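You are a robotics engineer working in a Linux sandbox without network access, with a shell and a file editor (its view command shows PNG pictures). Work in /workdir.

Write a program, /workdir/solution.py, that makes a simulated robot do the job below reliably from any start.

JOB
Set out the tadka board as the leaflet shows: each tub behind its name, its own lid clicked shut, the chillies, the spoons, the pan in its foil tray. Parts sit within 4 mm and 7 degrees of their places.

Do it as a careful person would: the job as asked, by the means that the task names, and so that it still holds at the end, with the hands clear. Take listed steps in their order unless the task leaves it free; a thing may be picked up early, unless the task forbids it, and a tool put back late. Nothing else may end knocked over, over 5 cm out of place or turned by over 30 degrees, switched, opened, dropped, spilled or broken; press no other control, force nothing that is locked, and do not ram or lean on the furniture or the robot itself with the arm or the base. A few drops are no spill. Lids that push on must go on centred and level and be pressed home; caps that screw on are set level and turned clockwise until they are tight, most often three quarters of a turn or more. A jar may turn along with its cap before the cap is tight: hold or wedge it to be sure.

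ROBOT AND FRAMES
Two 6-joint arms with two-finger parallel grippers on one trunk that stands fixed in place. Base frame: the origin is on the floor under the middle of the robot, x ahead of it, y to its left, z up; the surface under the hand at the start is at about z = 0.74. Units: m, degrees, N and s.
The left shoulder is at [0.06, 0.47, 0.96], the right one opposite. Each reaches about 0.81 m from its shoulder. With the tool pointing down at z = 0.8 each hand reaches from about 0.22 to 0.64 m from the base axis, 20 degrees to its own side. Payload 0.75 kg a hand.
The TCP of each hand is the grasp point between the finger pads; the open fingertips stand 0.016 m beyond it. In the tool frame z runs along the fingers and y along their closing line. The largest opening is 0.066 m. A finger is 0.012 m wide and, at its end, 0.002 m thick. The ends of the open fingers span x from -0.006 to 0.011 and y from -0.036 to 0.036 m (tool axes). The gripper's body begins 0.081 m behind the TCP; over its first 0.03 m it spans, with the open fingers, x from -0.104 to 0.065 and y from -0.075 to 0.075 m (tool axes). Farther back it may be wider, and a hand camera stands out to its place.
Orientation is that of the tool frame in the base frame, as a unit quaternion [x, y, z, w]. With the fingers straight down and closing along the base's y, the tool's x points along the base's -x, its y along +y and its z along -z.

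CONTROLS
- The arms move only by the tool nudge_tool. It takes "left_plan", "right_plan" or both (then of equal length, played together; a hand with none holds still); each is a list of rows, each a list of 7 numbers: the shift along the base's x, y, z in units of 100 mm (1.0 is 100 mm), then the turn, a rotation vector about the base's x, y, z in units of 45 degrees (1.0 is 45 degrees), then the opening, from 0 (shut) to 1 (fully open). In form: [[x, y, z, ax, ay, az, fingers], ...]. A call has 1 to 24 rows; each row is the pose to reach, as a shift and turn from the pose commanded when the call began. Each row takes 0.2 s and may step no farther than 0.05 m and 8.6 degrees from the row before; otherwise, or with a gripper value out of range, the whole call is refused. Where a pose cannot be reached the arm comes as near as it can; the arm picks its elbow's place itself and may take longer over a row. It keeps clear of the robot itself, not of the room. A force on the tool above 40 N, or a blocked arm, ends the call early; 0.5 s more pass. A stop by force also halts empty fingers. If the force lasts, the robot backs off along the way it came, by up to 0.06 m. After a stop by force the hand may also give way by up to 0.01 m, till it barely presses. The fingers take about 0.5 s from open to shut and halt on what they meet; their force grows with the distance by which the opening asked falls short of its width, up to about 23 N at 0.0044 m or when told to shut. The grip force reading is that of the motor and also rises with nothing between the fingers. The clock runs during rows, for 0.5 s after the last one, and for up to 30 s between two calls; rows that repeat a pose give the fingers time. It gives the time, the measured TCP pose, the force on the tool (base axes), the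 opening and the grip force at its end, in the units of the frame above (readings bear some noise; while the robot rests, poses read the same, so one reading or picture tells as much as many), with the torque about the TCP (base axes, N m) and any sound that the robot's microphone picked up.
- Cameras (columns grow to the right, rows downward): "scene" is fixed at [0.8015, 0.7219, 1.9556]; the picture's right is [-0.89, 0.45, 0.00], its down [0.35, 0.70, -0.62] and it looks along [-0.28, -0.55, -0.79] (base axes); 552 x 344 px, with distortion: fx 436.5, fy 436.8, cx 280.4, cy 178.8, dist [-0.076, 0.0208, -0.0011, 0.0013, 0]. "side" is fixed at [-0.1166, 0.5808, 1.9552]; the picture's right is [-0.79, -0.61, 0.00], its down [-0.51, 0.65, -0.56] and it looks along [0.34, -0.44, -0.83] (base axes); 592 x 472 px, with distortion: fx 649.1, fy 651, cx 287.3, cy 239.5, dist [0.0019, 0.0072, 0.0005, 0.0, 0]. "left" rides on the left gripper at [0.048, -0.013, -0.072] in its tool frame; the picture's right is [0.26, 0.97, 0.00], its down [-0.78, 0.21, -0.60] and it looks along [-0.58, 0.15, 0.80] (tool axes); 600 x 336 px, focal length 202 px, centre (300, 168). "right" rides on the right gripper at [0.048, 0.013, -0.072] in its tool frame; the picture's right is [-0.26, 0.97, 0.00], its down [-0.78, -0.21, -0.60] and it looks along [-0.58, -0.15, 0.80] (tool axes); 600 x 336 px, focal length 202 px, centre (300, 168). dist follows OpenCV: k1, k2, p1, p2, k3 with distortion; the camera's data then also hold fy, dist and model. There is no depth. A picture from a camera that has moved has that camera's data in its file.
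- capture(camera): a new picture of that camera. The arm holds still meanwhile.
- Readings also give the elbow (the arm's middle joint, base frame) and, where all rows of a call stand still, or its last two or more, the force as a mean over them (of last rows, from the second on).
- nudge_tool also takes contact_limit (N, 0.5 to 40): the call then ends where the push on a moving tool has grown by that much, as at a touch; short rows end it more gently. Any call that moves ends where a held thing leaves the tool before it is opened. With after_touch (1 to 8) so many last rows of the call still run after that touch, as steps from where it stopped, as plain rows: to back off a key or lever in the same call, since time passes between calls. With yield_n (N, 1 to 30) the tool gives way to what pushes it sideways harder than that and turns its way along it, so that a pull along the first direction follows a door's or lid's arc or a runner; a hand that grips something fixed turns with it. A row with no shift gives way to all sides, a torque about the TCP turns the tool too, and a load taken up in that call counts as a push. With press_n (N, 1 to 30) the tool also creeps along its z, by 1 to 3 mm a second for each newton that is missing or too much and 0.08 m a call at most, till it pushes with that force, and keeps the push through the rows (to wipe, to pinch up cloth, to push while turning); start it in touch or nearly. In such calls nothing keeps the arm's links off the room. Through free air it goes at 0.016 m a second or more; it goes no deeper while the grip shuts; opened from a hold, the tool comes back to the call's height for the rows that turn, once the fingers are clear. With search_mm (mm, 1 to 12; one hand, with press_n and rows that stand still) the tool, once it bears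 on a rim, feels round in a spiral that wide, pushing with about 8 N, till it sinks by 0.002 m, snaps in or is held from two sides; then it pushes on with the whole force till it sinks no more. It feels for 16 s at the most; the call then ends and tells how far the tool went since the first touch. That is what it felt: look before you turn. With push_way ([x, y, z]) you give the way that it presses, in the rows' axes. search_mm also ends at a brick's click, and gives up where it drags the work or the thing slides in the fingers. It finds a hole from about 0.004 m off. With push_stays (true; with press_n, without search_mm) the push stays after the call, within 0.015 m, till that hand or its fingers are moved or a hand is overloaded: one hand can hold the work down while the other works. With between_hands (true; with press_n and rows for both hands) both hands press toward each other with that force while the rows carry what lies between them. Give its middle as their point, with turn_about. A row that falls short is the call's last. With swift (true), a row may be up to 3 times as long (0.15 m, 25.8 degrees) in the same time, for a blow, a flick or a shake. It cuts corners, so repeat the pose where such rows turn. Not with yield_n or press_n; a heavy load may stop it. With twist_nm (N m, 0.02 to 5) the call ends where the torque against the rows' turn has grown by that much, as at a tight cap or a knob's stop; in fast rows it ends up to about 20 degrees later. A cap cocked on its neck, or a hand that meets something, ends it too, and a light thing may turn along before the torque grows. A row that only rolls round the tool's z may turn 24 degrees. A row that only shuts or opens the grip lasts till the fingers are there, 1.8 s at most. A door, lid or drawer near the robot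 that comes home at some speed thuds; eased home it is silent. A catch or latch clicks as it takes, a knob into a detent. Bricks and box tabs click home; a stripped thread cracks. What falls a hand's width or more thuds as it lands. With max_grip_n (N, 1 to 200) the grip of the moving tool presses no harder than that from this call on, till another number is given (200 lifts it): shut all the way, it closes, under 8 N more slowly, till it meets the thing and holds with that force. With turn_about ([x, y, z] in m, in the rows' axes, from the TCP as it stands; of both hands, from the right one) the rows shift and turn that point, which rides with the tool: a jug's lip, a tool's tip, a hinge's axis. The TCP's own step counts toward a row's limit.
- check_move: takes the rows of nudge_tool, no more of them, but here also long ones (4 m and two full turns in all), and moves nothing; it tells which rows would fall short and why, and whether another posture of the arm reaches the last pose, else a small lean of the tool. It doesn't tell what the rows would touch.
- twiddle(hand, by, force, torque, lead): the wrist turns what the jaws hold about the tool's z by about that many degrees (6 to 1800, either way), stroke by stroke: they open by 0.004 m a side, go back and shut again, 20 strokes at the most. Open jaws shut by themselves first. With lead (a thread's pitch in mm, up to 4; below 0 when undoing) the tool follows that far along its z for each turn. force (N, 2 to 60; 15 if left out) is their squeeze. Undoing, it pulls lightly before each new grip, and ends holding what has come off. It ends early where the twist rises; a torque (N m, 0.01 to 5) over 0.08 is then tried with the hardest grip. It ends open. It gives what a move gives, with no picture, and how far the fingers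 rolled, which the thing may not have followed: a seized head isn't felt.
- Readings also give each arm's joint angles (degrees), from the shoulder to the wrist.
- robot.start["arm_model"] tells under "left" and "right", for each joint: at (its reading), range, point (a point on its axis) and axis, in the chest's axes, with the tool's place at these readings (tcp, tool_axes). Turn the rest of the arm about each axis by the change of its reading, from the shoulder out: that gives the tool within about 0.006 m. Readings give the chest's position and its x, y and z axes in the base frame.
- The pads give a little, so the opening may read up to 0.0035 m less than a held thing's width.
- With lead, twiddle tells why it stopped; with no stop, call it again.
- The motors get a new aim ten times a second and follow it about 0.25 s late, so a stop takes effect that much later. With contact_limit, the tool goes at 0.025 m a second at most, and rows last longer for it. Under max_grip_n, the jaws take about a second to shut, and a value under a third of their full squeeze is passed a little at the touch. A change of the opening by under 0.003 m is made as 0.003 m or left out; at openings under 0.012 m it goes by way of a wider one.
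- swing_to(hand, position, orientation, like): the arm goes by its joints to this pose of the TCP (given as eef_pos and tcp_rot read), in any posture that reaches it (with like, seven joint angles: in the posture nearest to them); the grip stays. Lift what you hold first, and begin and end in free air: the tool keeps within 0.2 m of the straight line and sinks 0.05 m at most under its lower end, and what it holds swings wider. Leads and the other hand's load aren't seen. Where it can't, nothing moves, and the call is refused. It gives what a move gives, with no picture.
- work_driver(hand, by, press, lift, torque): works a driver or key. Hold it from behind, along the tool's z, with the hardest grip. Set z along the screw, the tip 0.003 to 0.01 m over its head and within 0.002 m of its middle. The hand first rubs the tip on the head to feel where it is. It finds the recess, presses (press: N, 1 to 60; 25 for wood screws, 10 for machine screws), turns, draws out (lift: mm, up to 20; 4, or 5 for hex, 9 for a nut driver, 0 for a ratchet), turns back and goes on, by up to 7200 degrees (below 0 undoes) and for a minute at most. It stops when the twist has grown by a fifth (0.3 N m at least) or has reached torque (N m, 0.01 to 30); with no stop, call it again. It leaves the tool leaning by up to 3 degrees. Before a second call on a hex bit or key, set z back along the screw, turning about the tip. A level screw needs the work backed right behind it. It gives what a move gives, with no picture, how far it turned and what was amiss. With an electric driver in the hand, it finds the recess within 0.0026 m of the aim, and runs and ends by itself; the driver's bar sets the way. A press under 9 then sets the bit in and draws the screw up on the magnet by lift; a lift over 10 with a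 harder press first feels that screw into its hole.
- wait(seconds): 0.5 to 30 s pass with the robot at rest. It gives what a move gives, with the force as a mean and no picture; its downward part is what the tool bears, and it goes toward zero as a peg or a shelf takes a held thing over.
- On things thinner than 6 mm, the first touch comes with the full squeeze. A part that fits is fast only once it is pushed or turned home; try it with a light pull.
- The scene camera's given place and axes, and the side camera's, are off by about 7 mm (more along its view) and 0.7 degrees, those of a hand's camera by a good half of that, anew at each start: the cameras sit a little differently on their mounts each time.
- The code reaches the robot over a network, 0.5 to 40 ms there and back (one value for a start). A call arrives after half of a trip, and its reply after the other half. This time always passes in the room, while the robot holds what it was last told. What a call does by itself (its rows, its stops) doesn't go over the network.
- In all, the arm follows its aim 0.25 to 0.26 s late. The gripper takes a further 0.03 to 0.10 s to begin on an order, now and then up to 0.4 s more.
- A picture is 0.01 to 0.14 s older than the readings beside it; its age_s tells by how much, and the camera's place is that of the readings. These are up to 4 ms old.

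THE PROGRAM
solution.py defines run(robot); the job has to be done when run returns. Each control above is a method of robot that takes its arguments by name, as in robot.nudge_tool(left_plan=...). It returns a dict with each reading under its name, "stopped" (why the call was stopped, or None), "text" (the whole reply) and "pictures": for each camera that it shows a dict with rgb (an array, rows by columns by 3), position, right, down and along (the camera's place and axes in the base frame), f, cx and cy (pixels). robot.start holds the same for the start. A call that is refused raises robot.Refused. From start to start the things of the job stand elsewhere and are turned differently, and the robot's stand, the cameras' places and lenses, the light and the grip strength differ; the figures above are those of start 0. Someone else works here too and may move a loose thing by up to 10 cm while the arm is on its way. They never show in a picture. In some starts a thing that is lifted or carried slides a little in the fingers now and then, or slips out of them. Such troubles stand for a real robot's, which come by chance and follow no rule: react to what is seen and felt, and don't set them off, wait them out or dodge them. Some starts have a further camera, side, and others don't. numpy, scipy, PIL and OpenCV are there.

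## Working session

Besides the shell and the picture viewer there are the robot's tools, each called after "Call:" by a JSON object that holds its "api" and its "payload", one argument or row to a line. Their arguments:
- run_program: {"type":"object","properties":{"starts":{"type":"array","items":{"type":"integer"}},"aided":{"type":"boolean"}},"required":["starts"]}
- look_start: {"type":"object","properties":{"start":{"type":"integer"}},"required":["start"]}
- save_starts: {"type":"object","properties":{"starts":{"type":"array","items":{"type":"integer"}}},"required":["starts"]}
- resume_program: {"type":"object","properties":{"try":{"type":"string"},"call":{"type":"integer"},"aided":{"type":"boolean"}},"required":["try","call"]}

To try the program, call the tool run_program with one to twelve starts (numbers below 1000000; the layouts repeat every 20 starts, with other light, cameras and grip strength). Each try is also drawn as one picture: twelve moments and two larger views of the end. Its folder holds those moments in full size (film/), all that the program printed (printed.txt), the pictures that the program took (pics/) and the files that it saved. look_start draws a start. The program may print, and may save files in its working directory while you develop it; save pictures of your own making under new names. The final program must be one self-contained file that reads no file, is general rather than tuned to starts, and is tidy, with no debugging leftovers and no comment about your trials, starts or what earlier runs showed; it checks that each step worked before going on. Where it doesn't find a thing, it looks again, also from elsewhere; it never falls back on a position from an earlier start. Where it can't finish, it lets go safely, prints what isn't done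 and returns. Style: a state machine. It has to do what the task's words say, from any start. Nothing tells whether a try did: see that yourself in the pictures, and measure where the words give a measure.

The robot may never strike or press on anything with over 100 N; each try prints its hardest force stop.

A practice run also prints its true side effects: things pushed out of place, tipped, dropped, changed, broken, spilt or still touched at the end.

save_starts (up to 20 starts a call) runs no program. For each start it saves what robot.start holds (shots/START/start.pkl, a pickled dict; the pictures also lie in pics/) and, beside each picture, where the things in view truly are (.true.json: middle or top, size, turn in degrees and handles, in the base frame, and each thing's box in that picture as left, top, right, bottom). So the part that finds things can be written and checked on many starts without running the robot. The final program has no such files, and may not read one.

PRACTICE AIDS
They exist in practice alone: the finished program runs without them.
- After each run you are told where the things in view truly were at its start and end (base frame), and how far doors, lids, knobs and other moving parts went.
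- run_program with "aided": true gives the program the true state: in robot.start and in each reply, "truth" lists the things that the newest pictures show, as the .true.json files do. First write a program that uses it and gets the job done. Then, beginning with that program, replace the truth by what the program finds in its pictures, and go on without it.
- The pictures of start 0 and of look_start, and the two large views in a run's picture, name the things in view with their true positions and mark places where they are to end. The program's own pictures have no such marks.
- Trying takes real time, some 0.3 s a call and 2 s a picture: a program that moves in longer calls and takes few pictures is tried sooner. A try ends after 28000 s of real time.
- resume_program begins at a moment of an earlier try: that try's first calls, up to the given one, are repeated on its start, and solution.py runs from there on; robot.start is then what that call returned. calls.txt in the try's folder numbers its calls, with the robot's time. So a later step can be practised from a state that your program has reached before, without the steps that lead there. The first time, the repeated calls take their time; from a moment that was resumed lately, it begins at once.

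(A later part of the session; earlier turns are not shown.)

View /workdir/view/p.png

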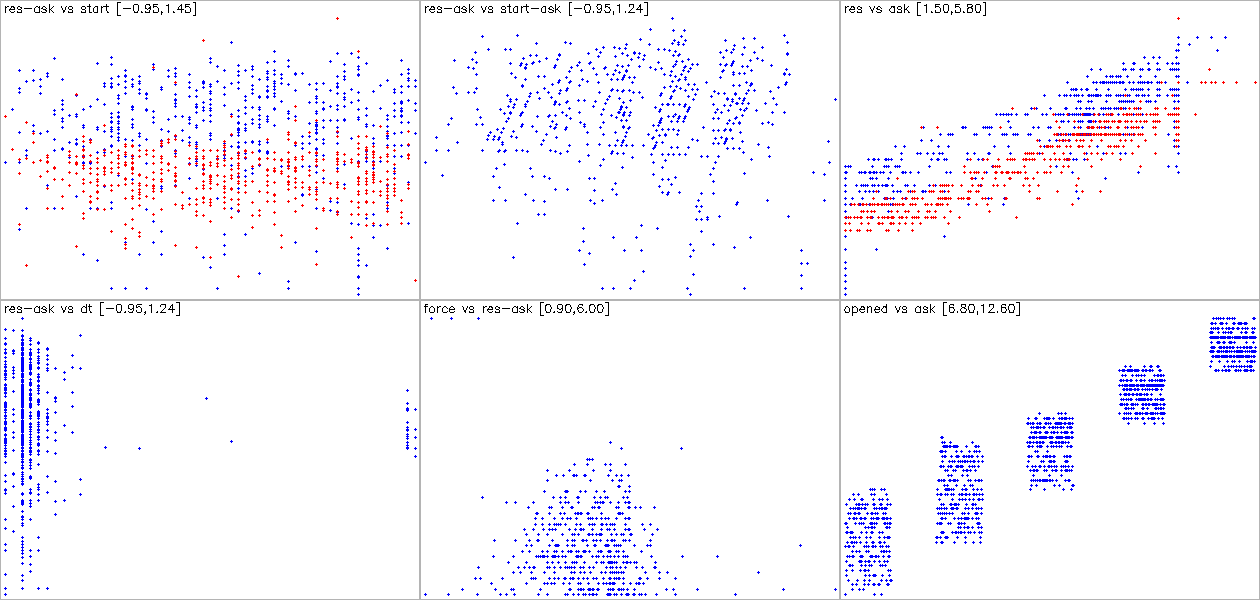

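```bash
cd /workdir/dev; cat > t.py <<'EOF'
from util import *
A=np.load('nip.npy'); A=A[(A[:,8]<2.2)]
st,i,w0,ao,wo,ac,wc,g,dt=A.T
F=(g<.35)&(ac>2.45)
for name,X in (('start',np.c_[wo-ac]),('askopen',np.c_[ao-ac]),('both',np.c_[ao-ac,wo-ao]),('3',np.c_[ao-ac,wo-ao,dt,w0-ac])):
    X=np.c_[X,np.ones(len(X))][F]; y=(wc-ac)[F]; b=np.linalg.lstsq(X,y,rcond=None)[0]; print(name,b,(y-X@b).std(),y.std())
# target estimate for stalled ones: width - force*k
ims=[plot([np.c_[(wo-ac)[F&(abs(ao-k)<.1)],(wo-wc)[F&(abs(ao-k)<.1)]] for k in (8,9,10,11,12)],630,420,'travel vs start-ask',marks='only'),
     plot([np.c_[(ao-w0)[(w0<6)&(abs(ao-k)<.1)],(wo-w0)[(w0<6)&(abs(ao-k)<.1)]] for k in (8,9,10,11,12)],630,420,'open travel vs ask-start',marks='only')]
sheet('p',ims,2)
for s in (121,128):
    B=A[(st==s)]; print(s); print(B[:14,2:])
EOF
python3 t.py
```

```text
start [-0.    0.49] 0.38562787241042057 0.3856409499712324
askopen [-0.    0.51] 0.3855904167483107 0.3856409499712324
both [-0.01  0.02  0.51] 0.38547950015723 0.3856409499712324
3 [ 0.02  0.03  0.03 -0.02  0.34] 0.36568442145938873 0.3856409499712324
121
[[23.9  12.   12.    4.35  4.4   0.9   1.2 ]
 [ 4.4  11.   11.2   4.29  4.6   0.2   1.1 ]
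 [ 4.6  10.    9.1   4.28  4.4   1.    1.2 ]
 [ 4.4   9.    8.7   4.24  4.2   1.8   1.1 ]
 [ 4.2   8.    8.2   4.11  4.4   0.1   1.1 ]
 [ 4.4  12.   12.3   4.1   4.7   0.1   1.2 ]
 [ 4.7  11.   10.6   4.09  4.    1.6   0.9 ]
 [ 4.   10.    9.9   3.92  4.    1.1   1.2 ]
 [ 4.    9.    8.    3.83  4.2   0.3   1.1 ]
 [ 4.2   8.    8.4   3.82  4.7   0.2   1.4 ]
 [ 4.7  12.   11.8   3.81  4.    1.1   1.1 ]
 [ 4.   10.   10.1   3.71  4.2   0.3   1.5 ]
 [ 4.2   9.    8.2   3.69  4.4   0.3   1.3 ]
 [ 4.4   8.    8.7   3.68  3.6   2.2   1.3 ]]
128
[[24.3  12.   12.2   4.35  4.7   0.2   1.1 ]
 [ 4.7  11.   10.6   4.34  4.    1.3   0.9 ]
 [ 4.   10.    9.7   4.08  3.8   0.7   1.  ]
 [ 3.8   9.    9.5   3.61  3.8   1.8   1.2 ]
 [ 3.8   8.    7.4   3.6   3.4   2.    1.4 ]
 [ 3.4  12.   11.5   3.39  3.6   1.5   0.9 ]
 [ 3.6  11.   10.6   3.38  3.6   1.2   1.2 ]
 [ 3.6  10.    9.2   3.37  4.1   0.    1.2 ]
 [ 4.1   9.    8.5   3.35  3.4   1.4   1.1 ]
 [ 3.4   8.    8.8   3.24  4.    0.    1.1 ]
 [ 4.   12.   12.1   3.23  4.1   0.    1.2 ]
 [ 4.1  11.   11.2   3.22  4.1   0.    1.2 ]
 [ 4.1  10.   10.1   3.21  4.1   0.1   1.1 ]
 [ 4.1   9.    8.5   3.19  3.2   2.4   1.3 ]]
```

View /workdir/view/p.png

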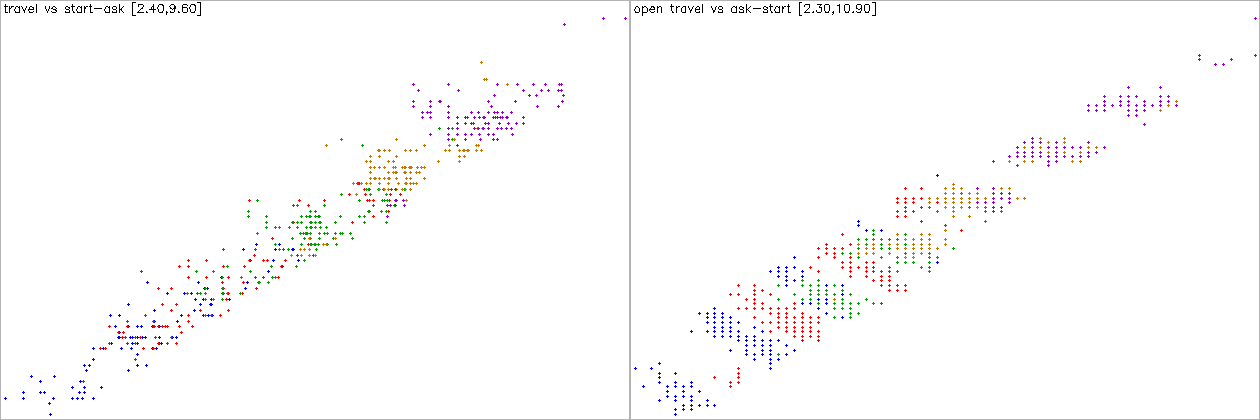

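```bash
cd /workdir/dev; cat > t.py <<'EOF'
from util import *
A=np.load('nip.npy'); st,i,w0,ao,wo,ac,wc,g,dt=A.T
e=wc-np.maximum(0,g-.2)/5.2-ac
for k in (8,9,10,11,12):
    m=(abs(ao-k)<.1)&(g<8)&(ac>2.41); print(k,m.sum(),np.percentile(e[m],[0,1,5,25,50,75,95,100]),'g>2.5:',(g[m]>2.5).sum(), 'gmax',g[m].max())
print(A[g>8][:,2:]); print(np.sort(g[g<8])[-12:])
m=(abs(ao-12)<.1)&(g<8)&(ac>2.41)|(abs(ao-11)<.1)&(g<8)&(ac>2.41)&(wo-ac>7)
ims=[plot([np.c_[(wo-ac)[m],e[m]]],420,300,'err vs travel',marks='only')]
m=(g<8)&(ac>2.41)&~m
ims+=[plot([np.c_[(wo-ac)[m],e[m]]],420,300,'err vs travel',marks='only')]
import re
P=[[],[]]
for d in sorted(glob.glob('/workdir/runs/07[3-7]_*')):
    run=os.path.basename(d)
    try: lines=open(d+'/log.txt').read().split('\n'); L=pickle.load(open(d+'/log.pkl','rb')); j=snap(run,-1)
    except Exception: continue
    for a,b in zip(lines,lines[1:]):
        if a.startswith('GRASP foil') and b.startswith('  nip'):
            c=int(re.search(r'#(\d+)',a).group(1))
            while L[c][1].get('max_grip_n')!=200: c+=1
            h='left' if 'left_plan' in L[c][1] else 'right'; T=tool_at(j.calibration,h,L[c-1][2])
            t=next((truth_of(L[k][2],'foil') for k in range(c-1,c-8,-1) if truth_of(L[k][2],'foil')),None)
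            if t is None or t['centre'][2]>.7635: continue
            w=float(b.split()[-1].split('/')[0]); out=T[:3,3]-np.array(t['centre']); s=np.sign(out@T[:3,1])
            ang=math.degrees(math.atan2(*(s*T[:3,1])[1::-1]))-t['yaw']; lean=180-tilt_of(T)/DEG
            P[int(s>0)].append((ang%22.5,w))
ims+=[plot(P,420,300,'width vs angle',marks='only')]
sheet('p',ims,3)
EOF
python3 t.py
```

```text
8 265 [-0.84 -0.61 -0.5  -0.2   0.15  0.54  0.91  1.11] g>2.5: 16 gmax 3.6
9 294 [-0.99 -0.75 -0.62 -0.24  0.05  0.49  0.91  1.07] g>2.5: 22 gmax 3.4
10 308 [-0.82 -0.76 -0.57 -0.15  0.2   0.54  0.95  1.24] g>2.5: 9 gmax 3.6
11 329 [-0.93 -0.75 -0.51 -0.13  0.22  0.56  0.91  1.08] g>2.5: 12 gmax 3.4
12 355 [-0.97 -0.8  -0.55 -0.25  0.03  0.45  0.96  3.48] g>2.5: 12 gmax 3.4
[[ 3.8   8.    7.8   3.54  3.   32.5   1.3 ]
 [ 4.1  11.   11.2   3.79  3.1  20.6   1.6 ]
 [ 4.3  10.   10.1   3.9   3.1  22.9   1.6 ]]
[3.2 3.3 3.3 3.3 3.3 3.3 3.4 3.4 3.4 3.6 3.6 3.7]
```

View /workdir/view/p.png

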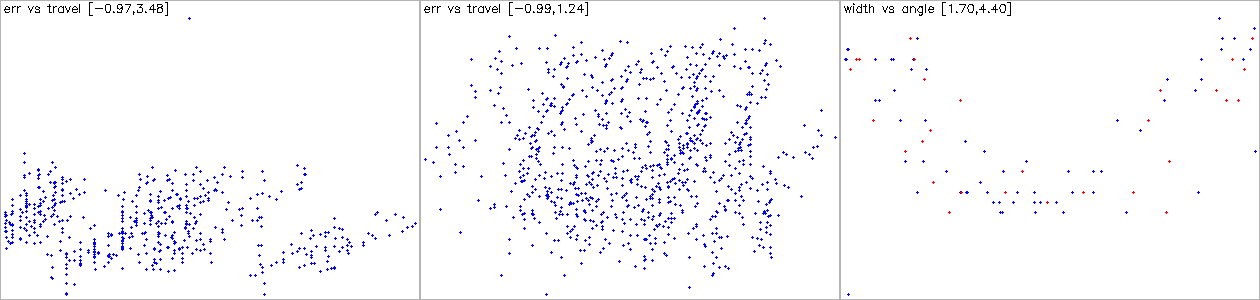

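```bash
cd /workdir
cat > solution.py <<'EOF'
import numpy as np
def run(robot):
    rng=np.random.default_rng(int(robot.start['left_eef_pos'][0]*1e4)); out=[]
    def go(w,rows=1,**k):
        r=robot.nudge_tool(left_plan=[[0,0,0,0,0,0,w/66]]*rows,**k); return r['left_gripper_width']*1e3,r['left_grip_force'],r['time']
    for i in range(260):
        ao=rng.uniform(11,22); ac=rng.uniform(2.4,4.4)
        wo,_,t0=go(ao,max_grip_n=200); wc,g,t1=go(ac,2); out.append((ao,wo,ac,wc,g,t1-t0))
    np.save('free.npy',out)
EOF
```

```text
(no output)
```

Call:
{"api": "run_program", "payload": {
  "starts": [0,13],
  "aided": true
}}

```text
start 0: the program ran to its end; ended at 517 s after 520 calls; force stops 0; side effects: none; picture: runs/078_start0/film.png
truly, at the start (base frame, m): tadka board middle [0.444, -0.033, 0.771], turned -92.0 degrees; ghee tub middle [0.54, -0.243, 0.773], turned -62.0 degrees; hing tub middle [0.477, -0.245, 0.773], turned -90.0 degrees; cumin tub middle [0.56, -0.391, 0.773], turned 8.0 degrees; mustard tub middle [0.477, -0.325, 0.773], turned -90.0 degrees; garlic tub middle [0.477, -0.405, 0.773], turned -90.0 degrees; turmeric tub middle [0.557, -0.325, 0.773], turned -90.0 degrees; large ghee spoon middle [0.573, 0.24, 0.818], turned -85.0 degrees; medium cumin spoon middle [0.561, 0.344, 0.811], turned -85.0 degrees; small hing spoon middle [0.563, 0.292, 0.806], turned -85.0 degrees; foil drip tray middle [0.455, 0.338, 0.762], turned -85.0 degrees; black tadka pan middle [0.333, 0.282, 0.77], turned -77.0 degrees; whole chilli middle [0.401, 0.198, 0.755], turned -94.0 degrees; whole chilli middle [0.453, 0.203, 0.755], turned -85.0 degrees; whole chilli middle [0.505, 0.207, 0.755], turned -76.0 degrees; yellow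 lid middle [0.317, -0.325, 0.755], turned 90.0 degrees
truly, at the end (base frame, m): tadka board middle [0.444, -0.033, 0.771], turned -92.0 degrees; ghee tub middle [0.54, -0.243, 0.773], turned -62.0 degrees; hing tub middle [0.477, -0.245, 0.773], turned -90.0 degrees; cumin tub middle [0.56, -0.391, 0.773], turned 8.0 degrees; mustard tub middle [0.477, -0.325, 0.773], turned -90.0 degrees; garlic tub middle [0.477, -0.405, 0.773], turned -90.0 degrees; turmeric tub middle [0.557, -0.325, 0.773], turned -90.0 degrees; large ghee spoon middle [0.573, 0.24, 0.818], turned -85.0 degrees; medium cumin spoon middle [0.561, 0.344, 0.811], turned -85.0 degrees; small hing spoon middle [0.563, 0.292, 0.806], turned -85.0 degrees; foil drip tray middle [0.455, 0.338, 0.762], turned -85.0 degrees; black tadka pan middle [0.333, 0.282, 0.77], turned -77.0 degrees; whole chilli middle [0.401, 0.198, 0.755], turned -94.0 degrees; whole chilli middle [0.453, 0.203, 0.755], turned -85.0 degrees; whole chilli middle [0.505, 0.207, 0.755], turned -76.0 degrees; yellow lid middle [0.317, -0.325, 0.755], turned 90.0 degrees

start 13: the program ran to its end; ended at 527 s after 520 calls; force stops 0; side effects: none; picture: runs/078_start13/film.png
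truly, at the start (base frame, m): tadka board middle [0.464, 0.018, 0.771], turned -93.0 degrees; ghee tub middle [0.557, -0.195, 0.773], turned -90.0 degrees; hing tub middle [0.477, -0.195, 0.773], turned -90.0 degrees; cumin tub middle [0.576, -0.364, 0.773], turned -120.0 degrees; mustard tub middle [0.477, -0.275, 0.773], turned -90.0 degrees; garlic tub middle [0.477, -0.355, 0.773], turned -90.0 degrees; turmeric tub middle [0.566, -0.26, 0.773], turned -47.0 degrees; large ghee spoon middle [0.58, 0.288, 0.818], turned -89.0 degrees; medium cumin spoon middle [0.574, 0.392, 0.811], turned -89.0 degrees; small hing spoon middle [0.573, 0.34, 0.806], turned -89.0 degrees; foil drip tray middle [0.469, 0.394, 0.762], turned -89.0 degrees; black tadka pan middle [0.344, 0.346, 0.77], turned -81.0 degrees; whole chilli middle [0.405, 0.258, 0.755], turned -98.0 degrees; whole chilli middle [0.458, 0.259, 0.755], turned -89.0 degrees; whole chilli middle [0.51, 0.26, 0.755], turned -80.0 degrees; yellow lid middle [0.317, -0.275, 0.755], turned 90.0 degrees
truly, at the end (base frame, m): tadka board middle [0.464, 0.018, 0.771], turned -93.0 degrees; ghee tub middle [0.557, -0.195, 0.773], turned -90.0 degrees; hing tub middle [0.477, -0.195, 0.773], turned -90.0 degrees; cumin tub middle [0.576, -0.364, 0.773], turned -120.0 degrees; mustard tub middle [0.477, -0.275, 0.773], turned -90.0 degrees; garlic tub middle [0.477, -0.355, 0.773], turned -90.0 degrees; turmeric tub middle [0.566, -0.26, 0.773], turned -47.0 degrees; large ghee spoon middle [0.58, 0.288, 0.818], turned -89.0 degrees; medium cumin spoon middle [0.574, 0.392, 0.811], turned -89.0 degrees; small hing spoon middle [0.573, 0.34, 0.806], turned -89.0 degrees; foil drip tray middle [0.469, 0.394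, 0.762], turned -89.0 degrees; black tadka pan middle [0.344, 0.346, 0.77], turned -81.0 degrees; whole chilli middle [0.405, 0.258, 0.755], turned -98.0 degrees; whole chilli middle [0.458, 0.259, 0.755], turned -89.0 degrees; whole chilli middle [0.51, 0.26, 0.755], turned -80.0 degrees; yellow lid middle [0.317, -0.275, 0.755], turned 90.0 degrees
```

```bash
cd /workdir/dev; cat > t.py <<'EOF'
from util import *
D=[np.load(f'/workdir/runs/078_start{s}/free.npy') for s in (0,13)]
ims=[plot([np.c_[A[:,1]-A[:,2],A[:,3]-A[:,2]] for A in D],1260,330,'err vs travel',marks='only'),plot([np.c_[A[:,1]-A[:,2],A[:,1]-A[:,3]-.9*(A[:,1]-A[:,2])] for A in D],1260,200,'',marks='only')]
sheet('p',ims[:1],1); print([np.sort(A[:,4])[-3:] for A in D])
EOF
python3 t.py
```

```text
[array([0.2, 0.2, 0.2]), array([0.2, 0.2, 0.2])]
```

View /workdir/view/p.png

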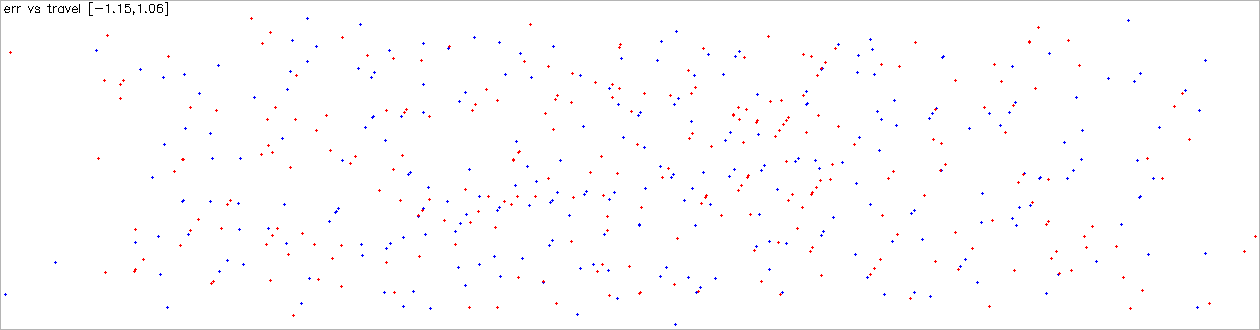

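```bash
cd /workdir/dev; cat > t.py <<'EOF'
from util import *
D=[np.load(f'/workdir/runs/078_start{s}/free.npy') for s in (0,13)]
ims=[plot([np.c_[A[:,1]-A[:,3],A[:,3]] for A in D],1260,220,'final vs actual travel',marks='only'),plot([np.c_[A[:,1],A[:,3]] for A in D],1260,260,'final vs start',marks='only'),plot([np.c_[A[:,0],A[:,1]-A[:,0]] for A in D],1260,200,'open err vs ask',marks='only')]
sheet('p',ims,1)
EOF
python3 t.py
```

```text
(no output)
```

View /workdir/view/p.png

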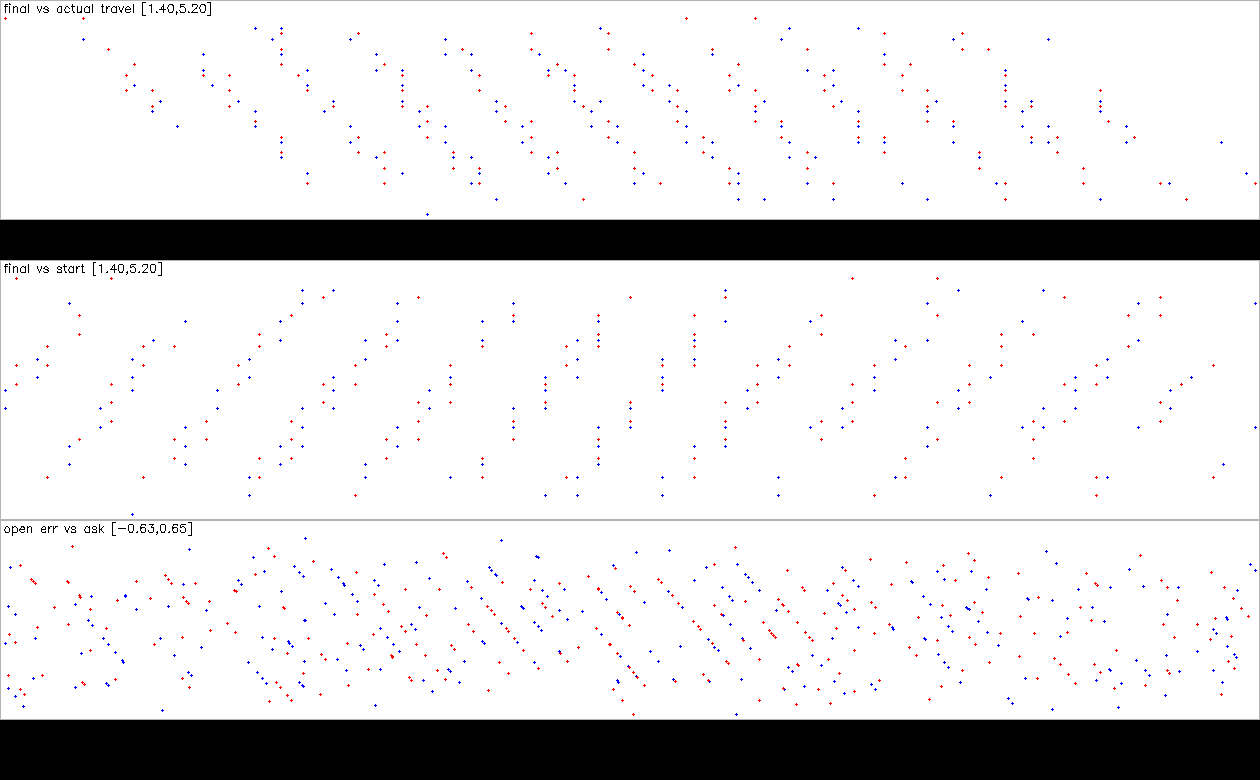

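```bash
cd /workdir/dev; python3 - <<'EOF'
from ed import sub
sub('20_','''PALE = Paint(saturation=(0.0, 0.2), contrast=0.04)
''','''PALE = Paint(saturation=(0.0, 0.2), contrast=0.04)
GREY_ON_WOOD = Paint((-1.0, 0.0, 1.0), saturation=(0.0, 0.2))
''')
sub('26_','''        self.name, self.place, self.last_seen = name, None, None
''','''        self.name, self.place, self.last_seen, self.on_board = name, None, None, False
''')
sub('26_','''            self.place, self.last_seen = None, np.r_[self.centre[:2], BOARD_TOP]
''','''            self.place, self.last_seen, self.on_board = None, np.r_[self.centre[:2], BOARD_TOP], False
''')
sub('26_','''    def shape(self, eye):
        outline = Outline(PALE).arc((0, 0, 27.6 * MM), 60.2 * MM, 96)
''','''    def shape(self, eye):
        if self.on_board and self.place is not None:
            return Outline(GREY_ON_WOOD).arc((0, 0, 27.6 * MM), 60.2 * MM, 96, RISES)
        outline = Outline(PALE).arc((0, 0, 27.6 * MM), 60.2 * MM, 96)
''')
sub('26_','''        lows = self.LOW_SIDE + np.radians([0, 20, -20, 45, -45, 90, -90, 135, -135, 180])
        self.seats += [self.goal @ self.dipped(low, tilt, shift, 0) for low in lows
                       for tilt, shift in ((5.5, 0), (7.5, -2), (9.5, -4), (11, -10))]
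''','''        lows = self.LOW_SIDE + np.radians([0, 20, -20, 45, -45, 90, -90, 135, -135, 180])
        self.seats += [self.goal @ self.dipped(low, tilt, shift, 0) for low in lows
                       for tilt, shift in ((5.5, 0), (8.5, -3), (11, -10))]
''')
sub('26_','''    FACET_WIDTH, FACET_STEP = 3.35 * MM, 7.5 * DEG
''','''    FACET, FACET_WIDTH = 22.5 * DEG, 3.35 * MM
''')
sub('26_','''    def take(self, arm):
        arm.nip(self.squeeze)
''','''    def take(self, arm, widest=math.inf):
        arm.nip(self.squeeze, widest)
''')
sub('30_','''    def nip(self, most):
        """Closes on a thin wall again and again till it is just held. The jaws stop up to a millimetre off
        what is asked, and squeeze with their whole force if the wall stops them much short of that."""
        wall = 4.5 * MM
        for attempt in range(36):
            opening = max(2.4 * MM, wall - (0.15 + 0.012 * attempt) * MM)
''','''    def nip(self, most, widest):
        """Closes on a thin wall again and again till it is just held, or proves too wide. The jaws stop up to a
        millimetre off what is asked, and squeeze with their whole force if the wall stops them much short of that."""
        wall = 4.5 * MM
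        for attempt in range(36):
            opening = max(2.4 * MM, wall - (0.12 + 0.01 * attempt) * MM)
''')
sub('30_','''            if self.grip > max(1.8, 3.0 - 0.06 * attempt):
''','''            if self.grip > (1.4 if self.width > widest + 0.3 * MM else max(1.8, 2.8 - 0.06 * attempt)):
''')
sub('45_','''        solids, on_board = self.blinds(thing), self.on_board(thing.place)
        leeway = thing.leeway.copy()
''','''        solids, leeway = self.blinds(thing), thing.leeway.copy()
        on_board = thing.on_board = self.on_board(thing.place)
''')
sub('45_','''    def fence_off(self):
''','''    def guess_facets(self):
        """The foil's facets can't be seen. Till one is felt, it is taken to lie square on its mat."""
        foil, mat = self.foil, self.mats[1]
        if foil.place is not None and mat.place is not None:
            foil.place = pose(foil.place[:3, 3], rot_z(yaw_of(mat.place) + foil.FACET / 2))

    def fence_off(self):
''')
sub('60_','''        self.scene.fence_off()
''','''        self.scene.guess_facets()
        self.scene.fence_off()
''')
sub('60_','''        part.take(arm)
        if isinstance(part, Foil) and arm.width > part.FACET_WIDTH and self.tries[part, State.GRASP] % 4 < 3:
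            self.tries[part, State.GRASP] += 1
            self.tries[part] -= 1
            self.let_go(arm, part.gape)
            part.place = part.place @ pose(rotation=rot_z(part.FACET_STEP))
            return State.PLAN
''','''        if isinstance(part, Foil) and self.tries[part, State.GRASP] < 3:
            part.take(arm, part.FACET_WIDTH)
            if arm.width > part.FACET_WIDTH:
                self.tries[part, State.GRASP] += 1
                self.tries[part] -= 1
                self.let_go(arm, part.gape)
                part.place = part.place @ pose(rotation=rot_z(part.FACET / 3))
                return State.PLAN
        else:
            part.take(arm)
''')
EOF
grep -n "22.5" ../src/*.py; python3 - <<'EOF'
from util import *
for d in sorted(glob.glob('/workdir/runs/077_*')):
    run=os.path.basename(d); j=snap(run,1); L=pickle.load(open(d+'/log.pkl','rb')); t=truth_of(L[0][2],'foil'); m=j.scene.mats[1].place
    print(run[9:],None if m is None else round((yaw_of(m)/DEG-t['yaw']+45)%90-45,1),end='; ')
EOF
echo; cd ..; sed -n '/small spoon/,/foil tray/p' runs/077_start139/log.txt | cut -c1-190 | head -50; grep EVENT runs/077_start139/log.txt
```

```text
../src/26_things.py:254:    clouds = (rings((23.7, 0), (23.7, 11.6), (23.3, 12.4), (22.5, 12.8)),)
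../src/26_things.py:338:              for turn in np.arange(16) * 22.5 for grasp in pinches((59, 0, 16.5), (-90, 90), best_lean=25)]
../src/26_things.py:340:    FACET, FACET_WIDTH = 22.5 * DEG, 3.35 * MM
121 -0.5; 122 -0.1; 124 -0.5; 126 -0.4; 127 0.2; 128 -1.1; 129 0.8; 130 0.1; 132 0.4; 134 -0.0; 138 -0.3; 139 None; 
PLAN small spoon #617 t887
  !! Setback no grasp will do
RECOVER small spoon #617 t887
PLAN large spoon #620 t890
  left head 1->-1 lean 53 off 0mm 0d cpu 0.1
APPROACH large spoon #620 t890
  refit large spoon p148 ok 0.84/180 change r[ 0.3  0.1 -2. ] s[-7.8  4.7  0.2] 
PLAN large spoon #622 t892
  left head -1->-1 lean 53 off 0mm 0d cpu 0.1
APPROACH large spoon #622 t892
  refit large spoon p149 ok 0.84/182 change r[-0.1  0.3 -0.6] s[-0.9  0.   0.1] 
GRASP large spoon #624 t893
  w 10.3 g 32.8
CARRY large spoon #628 t898
SET_DOWN large spoon #629 t900
  held p150 0.93/81 r[ 0.7 -1.7  0.3] s[ 0.3 -0.   0.2] w 10.3 board 1.00/30 
  held p151 0.93/81 r[ 0.7 -1.7  0.3] s[ 0.2 -0.   0.1] w 10.3 board 1.00/28 
  lower [0. 0.] -> 0.0 r[ 0.  -0.  -0.3] s[ 0.2 -0.4  1. ] [-3.0, 3.6, 1.4]
CHECK large spoon #638 t909
  refit large spoon p152 ok 0.97/148 change r[ 0.1  1.4 -1. ] s[ 0.4 -0.5  0.3] miss r[-1.4  0.1 -1. ] s[0.5 0.4 0.3] 
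PLAN small spoon #640 t910
  LOST small spoon
  !! Setback no grasp will do
RECOVER small spoon #640 t910
FIND small spoon #643 t914
  search small spoon [ 699. -330.  754.] tilt 1
  missing ['mat of the pan'] cpu 1
PLAN small spoon #650 t929
  !! Setback no grasp will do
RECOVER small spoon #650 t929
PLAN small spoon #653 t932
  !! Setback no grasp will do
RECOVER small spoon #653 t932
PLAN small spoon #653 t932
  LOST small spoon
  !! Setback no grasp will do
RECOVER small spoon #653 t932
FIND small spoon #653 t932
  search small spoon [ 703. -330.  751.] tilt 1
  missing ['mat of the pan'] cpu 1
PLAN small spoon #659 t944
  !! Setback no grasp will do
RECOVER small spoon #659 t944
PLAN small spoon #662 t947
  !! Setback no grasp will do
RECOVER small spoon #662 t947
PLAN small spoon #662 t947
  LOST small spoon
  !! Setback no grasp will do
RECOVER small spoon #662 t947
  EVENT left stopped in row 2 (left hand): the held thing left the tool None
  EVENT left sed its limit at 44 N (the readings are from after the stop) None
  EVENT left sed its limit at 40 N (the readings are from after the stop) None
```

```bash
cd /workdir; head -8 runs/077_start139/log.txt | cut -c1-200; grep -n -B12 -A6 "EVENT" runs/077_start139/log.txt | cut -c1-170 | head -75; cat src/40_find.py
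```

```text
SURVEY  #0 t0
  loosen 100.0
  loosen 100.0
  missing ['spoon holder', 'mat of the pan'] cpu 43
  board 0.436 -0.087 -92.5 cpu 43
FIND spoon holder #47 t86
  search spoon holder [612. -11. 742.] tilt 0
  search mat of the pan None 
363-PLAN small spoon #668 t959
364-  !! Setback no grasp will do
365-RECOVER small spoon #668 t959
366-PLAN foil tray #671 t962
367-  left head 112->44 lean 20 off 0mm 22d cpu 2.4
368-APPROACH foil tray #671 t962
369-  refit foil tray p164 ok 0.82/368 change r[-0. -0.  0.] s[-1.9 10.2  0.5] 
370-PLAN foil tray #678 t980
371-  left head 0->-136 lean 20 off 0mm 45d cpu 2.4
372-APPROACH foil tray #678 t980
373-  refit foil tray p167 ok 0.82/392 change r[ 0. -0.  0.] s[-0.6 -0.3  0.4] 
374-GRASP foil tray #685 t996
375:  EVENT left stopped in row 2 (left hand): the held thing left the tool None
376-  nip 4.4/0.1 4.8/0.7 4.2/1.2 4.6/0.2 4.4/0.1 4.8/0.0 4.2/2.3 4.2/0.4 5.0/0.4 4.2/0.9 4.6/0.1 4.0/3.4
377-  w 23.9 g 0.1
378-PLAN foil tray #716 t1037
379-  left head 53->-136 lean 20 off 0mm 90d cpu 2.4
380-APPROACH foil tray #716 t1037
381-  refit foil tray p170 ok 0.80/389 change r[ 0. -0.  0.] s[ 0.1  0.4 -0.5] 
--
386-SET_DOWN foil tray #750 t1086
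387-  held p171 0.92/75 r[ 0.8 -0.2 -0.3] s[-2.7  0.   2. ] w 2.7 board 0.94/34 
388-  held p172 0.93/74 r[ 0.9 -0.1 -0.3] s[-2.6 -0.   1.9] w 2.7 board 0.97/38 
389-  lower [0. 0.] -> 3.8 r[ 0.1  0.1 -0.1] s[-0.3  0.4  2.8] [-1.3, 1.5, 6.5]
390-  POKES now 7/6y12
391-CHECK foil tray #759 t1094
392-  refit foil tray p175 ok 0.55/319 0.48/315 0.77/288 0.82/302 0.59/315 0.56/323 0.72/292 0.58/319 0.51/325 0.54/322 0.70/277 0.65/282 0.61/315 0.63/313 0.60/287 0.56/
393-COAX foil tray #765 t1102
394-  POKES (57.1 9.1) 6/5y12 (57.5 13.8) 5/5y12 6/6y12 | (57.0 8.0) 7/6y12 (56.9 10.1) 6/6y12 7/7y12 | (56.5 8.8) 8/7y11 (57.0 13.4) 8/7y11 7/6y11 | (56.7 7.8) 7/6y8 (57
395-CHECK foil tray #793 t1142
396-  refit foil tray p179 ok 0.62/305 0.49/311 0.68/282 0.60/311 0.52/316 0.50/319 0.77/278 0.81/289 0.63/298 0.55/308 0.62/243 0.54/278 0.49/299 0.51/307 0.72/271 0.68/
397-COAX foil tray #799 t1150
398:  EVENT left sed its limit at 44 N (the readings are from after the stop) None
399-  !! Setback stopped in row 1 (left hand): the force on the tool passed its limit at 44 N (th
400-RECOVER foil tray #823 t1185
401:  EVENT left sed its limit at 40 N (the readings are from after the stop) None
402-  !! Setback stopped in row 1 (left hand): the force on the tool passed its limit at 40 N (th
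403-UNTANGLE foil tray #824 t1186
404-RECOVER foil tray #826 t1188
405-PLAN foil tray #826 t1188
406-  left head 67->44 lean 16 off 0mm 23d cpu 2.8
407-APPROACH foil tray #826 t1188


# ----------------------------------------------------------------------------------------------
# Finding a thing anywhere on the table.
# ----------------------------------------------------------------------------------------------
TABLE_AREA = np.array([[0.18, -0.58], [0.78, 0.58]])
SIGHT = 0.45
SLANT = spread([7 * DEG, 7 * DEG, 0], 5 * MM)


def area_round(point, reach):
    return np.clip([point[:2] - reach, point[:2] + reach], *TABLE_AREA)


def clearance(points, solids):
    return np.min([solid.distance(points) for solid in solids] + [np.ones(points.shape[:-1])], 0)


def likely_places(thing, views, solids, rest, height, area, count):
    """The poses, lying in this way, at which the thing's outline best agrees with the views."""
    xs, ys = (np.arange(low, high + thing.grain, thing.grain) for low, high in area.T)
    grid = np.stack(np.meshgrid(xs, ys, [height], indexing="ij"), -1).reshape(-1, 3)
    vacant = clearance(grid + UP * apply(rest.attitude, thing.middle)[2], solids) > 0
    yaws = np.arange(rest.yaws) * rest.period / rest.yaws
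    outline = thing.shape(thing.typical_eye).placed(rest.attitude)
    outline = outline[outline.points[:, 2] >= rest.hidden].thinned(30 + round(200 * thing.reach))
    few = outline.thinned(7)
    total, weight = np.zeros((2, len(grid), len(yaws)), np.float32)
    for view in views:
        slopes = view.slopes(outline.paint, 0.5 * thing.grain / MM)
        offsets = view.eye - grid
        distances = np.linalg.norm(offsets, axis=1)
        ahead = vacant & (-offsets @ view.camera[:3, 2] > 0.4 * distances) & (distances < SIGHT + thing.reach)
        cells, turns = np.nonzero(ahead[:, None] & (total > 0.15 * (weight - 0.6)))
        for first in range(0, len(cells), 8000):
            cell, turn = cells[first:first + 8000], turns[first:first + 8000]
            facing = np.arctan2(offsets[cell, 1], offsets[cell, 0]) if rest.yaws == 1 else yaws[turn]
            agreed, seen = sweep(view, slopes, few, grid[cell], facing)
            hopeful = agreed > 0.17 * seen
            agreed[hopeful], seen[hopeful] = sweep(view, slopes, outline, grid[cell[hopeful]], facing[hopeful])
            nearness = np.minimum(1, (0.25 + thing.reach) / distances[cell]) ** 2
            total[cell, turn] += agreed * nearness
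            weight[cell, turn] += seen * nearness
    scores = (total - 0.2 * weight) / (weight.max(1, keepdims=True) + 1)
    best = peaks_of(scores.max(1).reshape(len(xs), -1), count)
    return [pose(grid[cell], rot_z(yaws[scores[cell].argmax()])) @ rest.attitude
            for cell in best if scores[cell].max() > 0]


def views_of(thing, place, views, solids, count):
    """The views that show most of the thing from nearest."""
    points = apply(place, thing.shape(thing.typical_eye).thinned(24).points)
    worth = [view.sees(points, solids).mean() / norm(view.eye - points.mean(0)) for view in views]
    return [views[k] for k in np.argsort(worth)[::-1][:count] if worth[k] > 0.3 / (SIGHT + thing.reach)]


def fit_thing(thing, guess, views, solids, search=0, leeway=None):
    """Fits a thing that rests about as guessed."""
    views = views_of(thing, guess, views, solids, 5)
    if not views:
        return Fit(guess, guess[:3, 3])
    return fit_outline(views, thing.shape, guess, thing.leeway if leeway is None else leeway,
                       apply(guess, thing.middle), search, solids, tries=2)


def fit_askew(thing, guess, views, solids):
    """Fits a thing that may lean to any side."""
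    leans = np.vstack([np.zeros(3), 12 * DEG * bearings(np.arange(6) * 60 * DEG)])
    guesses = [twisted(guess, np.r_[lean, 0, 0, 0], apply(guess, thing.middle)) for lean in leans]
    return max((fit_thing(thing, guess, views, solids, 16, thing.leeway + SLANT) for guess in guesses),
               key=lambda fit: fit.merit)


def best_turned(thing, fit, views, solids):
    """Where a fit leaves something to be desired, the best of it and of those that look much like it."""
    turns = thing.lookalikes if fit.share < 0.8 else ()
    return max([fit, *(fit_thing(thing, fit.place @ pose(rotation=rot_z(turn * DEG)), views, solids) for turn in turns)],
               key=lambda fit: fit.merit)


def find(thing, views, solids, area):
    """The fit of the thing if the views show it in this area, else None."""
    def worth(fit):
        return fit.matched / (fit.seen + 60) * min(1, 2 * fit.painted)

    doubtful = []
    for rest in thing.rests:
        for height in rest.heights:
            fits = []
            for guess in likely_places(thing, views, solids, rest, height, area, 6):
                socket = [Solid(pose(guess[:3, 3]), (0.03, 0.03, rest.hidden))] if rest.hidden > 0 else []
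                fits.append(fit_thing(thing, guess, views, solids + socket, 12 if thing.grain > 8 * MM else 0))
            if fits and thing.accepts(max(fits, key=worth)):
                return best_turned(thing, max(fits, key=worth), views, solids)
            doubtful += fits
    fits = [fit_askew(thing, fit.place, views, solids) for fit in sorted(doubtful, key=worth)[-2:]
            if isinstance(thing, Part)]
    return max((fit for fit in fits if thing.accepts(fit) and fit.share > 0.65), key=worth, default=None)
```

View /workdir/runs/077_start139/film.png

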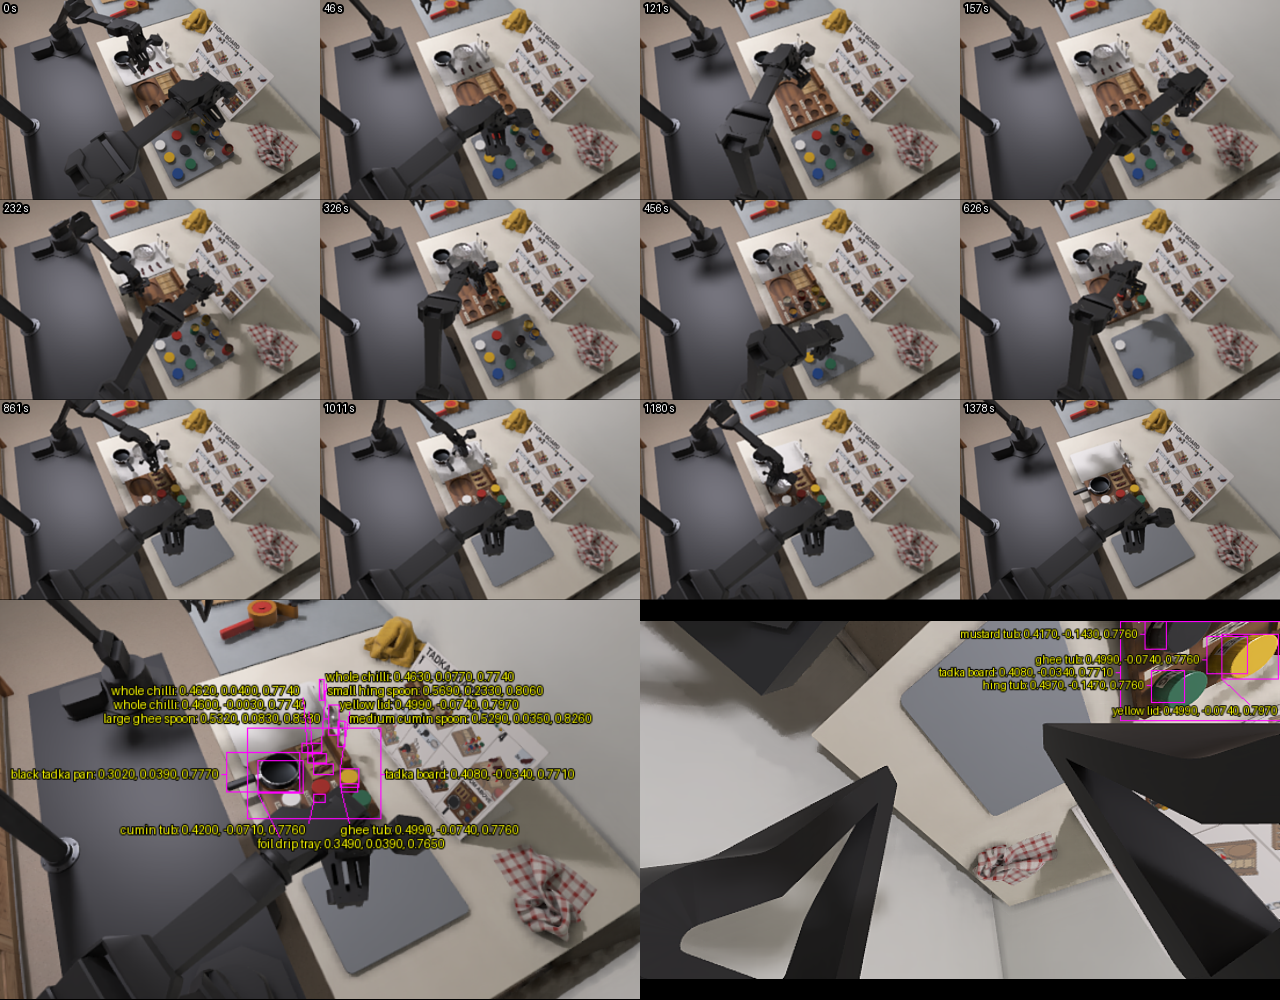

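```bash
cd /workdir/dev; cat b_survey.py; grep -h "missing" ../runs/07[4-7]_start*/log.txt | sed 's/cpu.*//' | sort | uniq -c
```

```text
"""b_survey.py RUN...: redo a run's search offline and compare with the truth"""
from util import *
for run in sys.argv[1:]:
    R,L,F=rec(run); j=snap(run,0); S=pickle.load(open(glob.glob(f'/workdir/runs/{run}*/snap.pkl')[0],'rb')); n=S[0][1]; cal=j.calibration
    vs=[vw(run,k,cal) for k in range(1,n+1)]; sc=Scene(cal); sc.board.place=j.scene.board.place; t0=time.time(); sc.search_all(vs); out=[]
    for a,b in zip(sc.parts,j.scene.parts):
        if a.place is None: out.append(a.name+' MISSING'); continue
        olds=[c for c in j.scene.parts if type(c) is type(a) and (c.name==a.name or isinstance(a,Chilli)) and c.place is not None]
        d=min((twist_between(c.place,a.place) for c in olds),key=lambda d:norm(d[3:]))
        if norm(d[3:])>2*MM or norm(d[:3])>4*DEG: out.append(f'{a.name} {norm(d[3:])/MM:.1f}mm {norm(d[:3])/DEG:.0f}d')
    print(run,f'{time.time()-t0:.0f}s',out)
      1   missing ['foil tray', 'left chilli'] 
      1   missing ['foil tray'] 
      1   missing ['large spoon'] 
      7   missing ['left chilli'] 
      6   missing ['mat of the pan'] 
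      1   missing ['medium spoon'] 
     11   missing ['middle chilli'] 
      8   missing ['mustard tub'] 
      3   missing ['right chilli'] 
      1   missing ['small spoon'] 
      1   missing ['spoon holder', 'mat of the pan'] 
      2   missing ['white lid'] 
    189   missing [] 
```

```bash
cd /workdir/dev; cat > t.py <<'EOF'
from util import *
run='077_start139'; R,L,F=rec(run); j=snap(run,0); S=pickle.load(open(f'/workdir/runs/{run}/snap.pkl','rb')); n=S[0][1]; cal=j.calibration
vs=[vw(run,k,cal) for k in range(1,n+1)]; sc=j.scene
T=L[0][2]['truth']; ims=[]
for p in sc.spoons: print(p.name,(p.place[:3,3]/MM).round(),round(tilt_of(p.place)/DEG),round(yaw_of(p.place)/DEG))
sp=sc.spoons[2]; tp=truth_pose(truth_of(L[0][2],'small'))
for place,hid in ((sp.place,0),(tp,.036)):
    sol=sc.blinds(sp)+([Solid(pose(place[:3,3]),(.03,.03,hid))] if hid else [])
    f=fit_thing(sp,place,vs,sol); print(f.share,f.seen,f.painted,(f.place[:3,3]/MM).round())
    ims+=[overlay(v,sp,f.place,.16,310,sol) for v in views_of(sp,f.place,vs,sol,4)]
    while len(ims)%4: ims.append(np.zeros_like(ims[0]))
sheet('p',ims,4)
rest=sp.rests[0]; sp.place=None
for g in likely_places(sp,vs,sc.blinds(sp),rest,MAT_TOP,TABLE_AREA,6):
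    f=fit_thing(sp,g,vs,sc.blinds(sp)+[Solid(pose(g[:3,3]),(.03,.03,.036))]); print((g[:3,3]/MM).round(),round(yaw_of(g)/DEG),round(f.share,2),f.seen,round(f.painted,2))
EOF
python3 t.py
```

```text
large spoon [578. 171. 753.] 2 -89
medium spoon [574. 274. 753.] 1 -88
small spoon [ 702. -334.  755.] 1 -173
0.5642570281124498 498 1.0 [ 703. -335.  755.]
0.5317220543806647 331 1.0 [573. 221. 755.]
[ 700. -332.  753.] 180 0.64 340 1.0
[ 660. -344.  753.] 180 0.58 330 1.0
[ 728. -348.  753.] 180 0.57 334 1.0
[ 716. -244.  753.] 180 0.47 331 1.0
[ 288. -332.  753.] -30 0.33 209 1.0
[296. 252. 753.] -60 0.21 276 1.0
```

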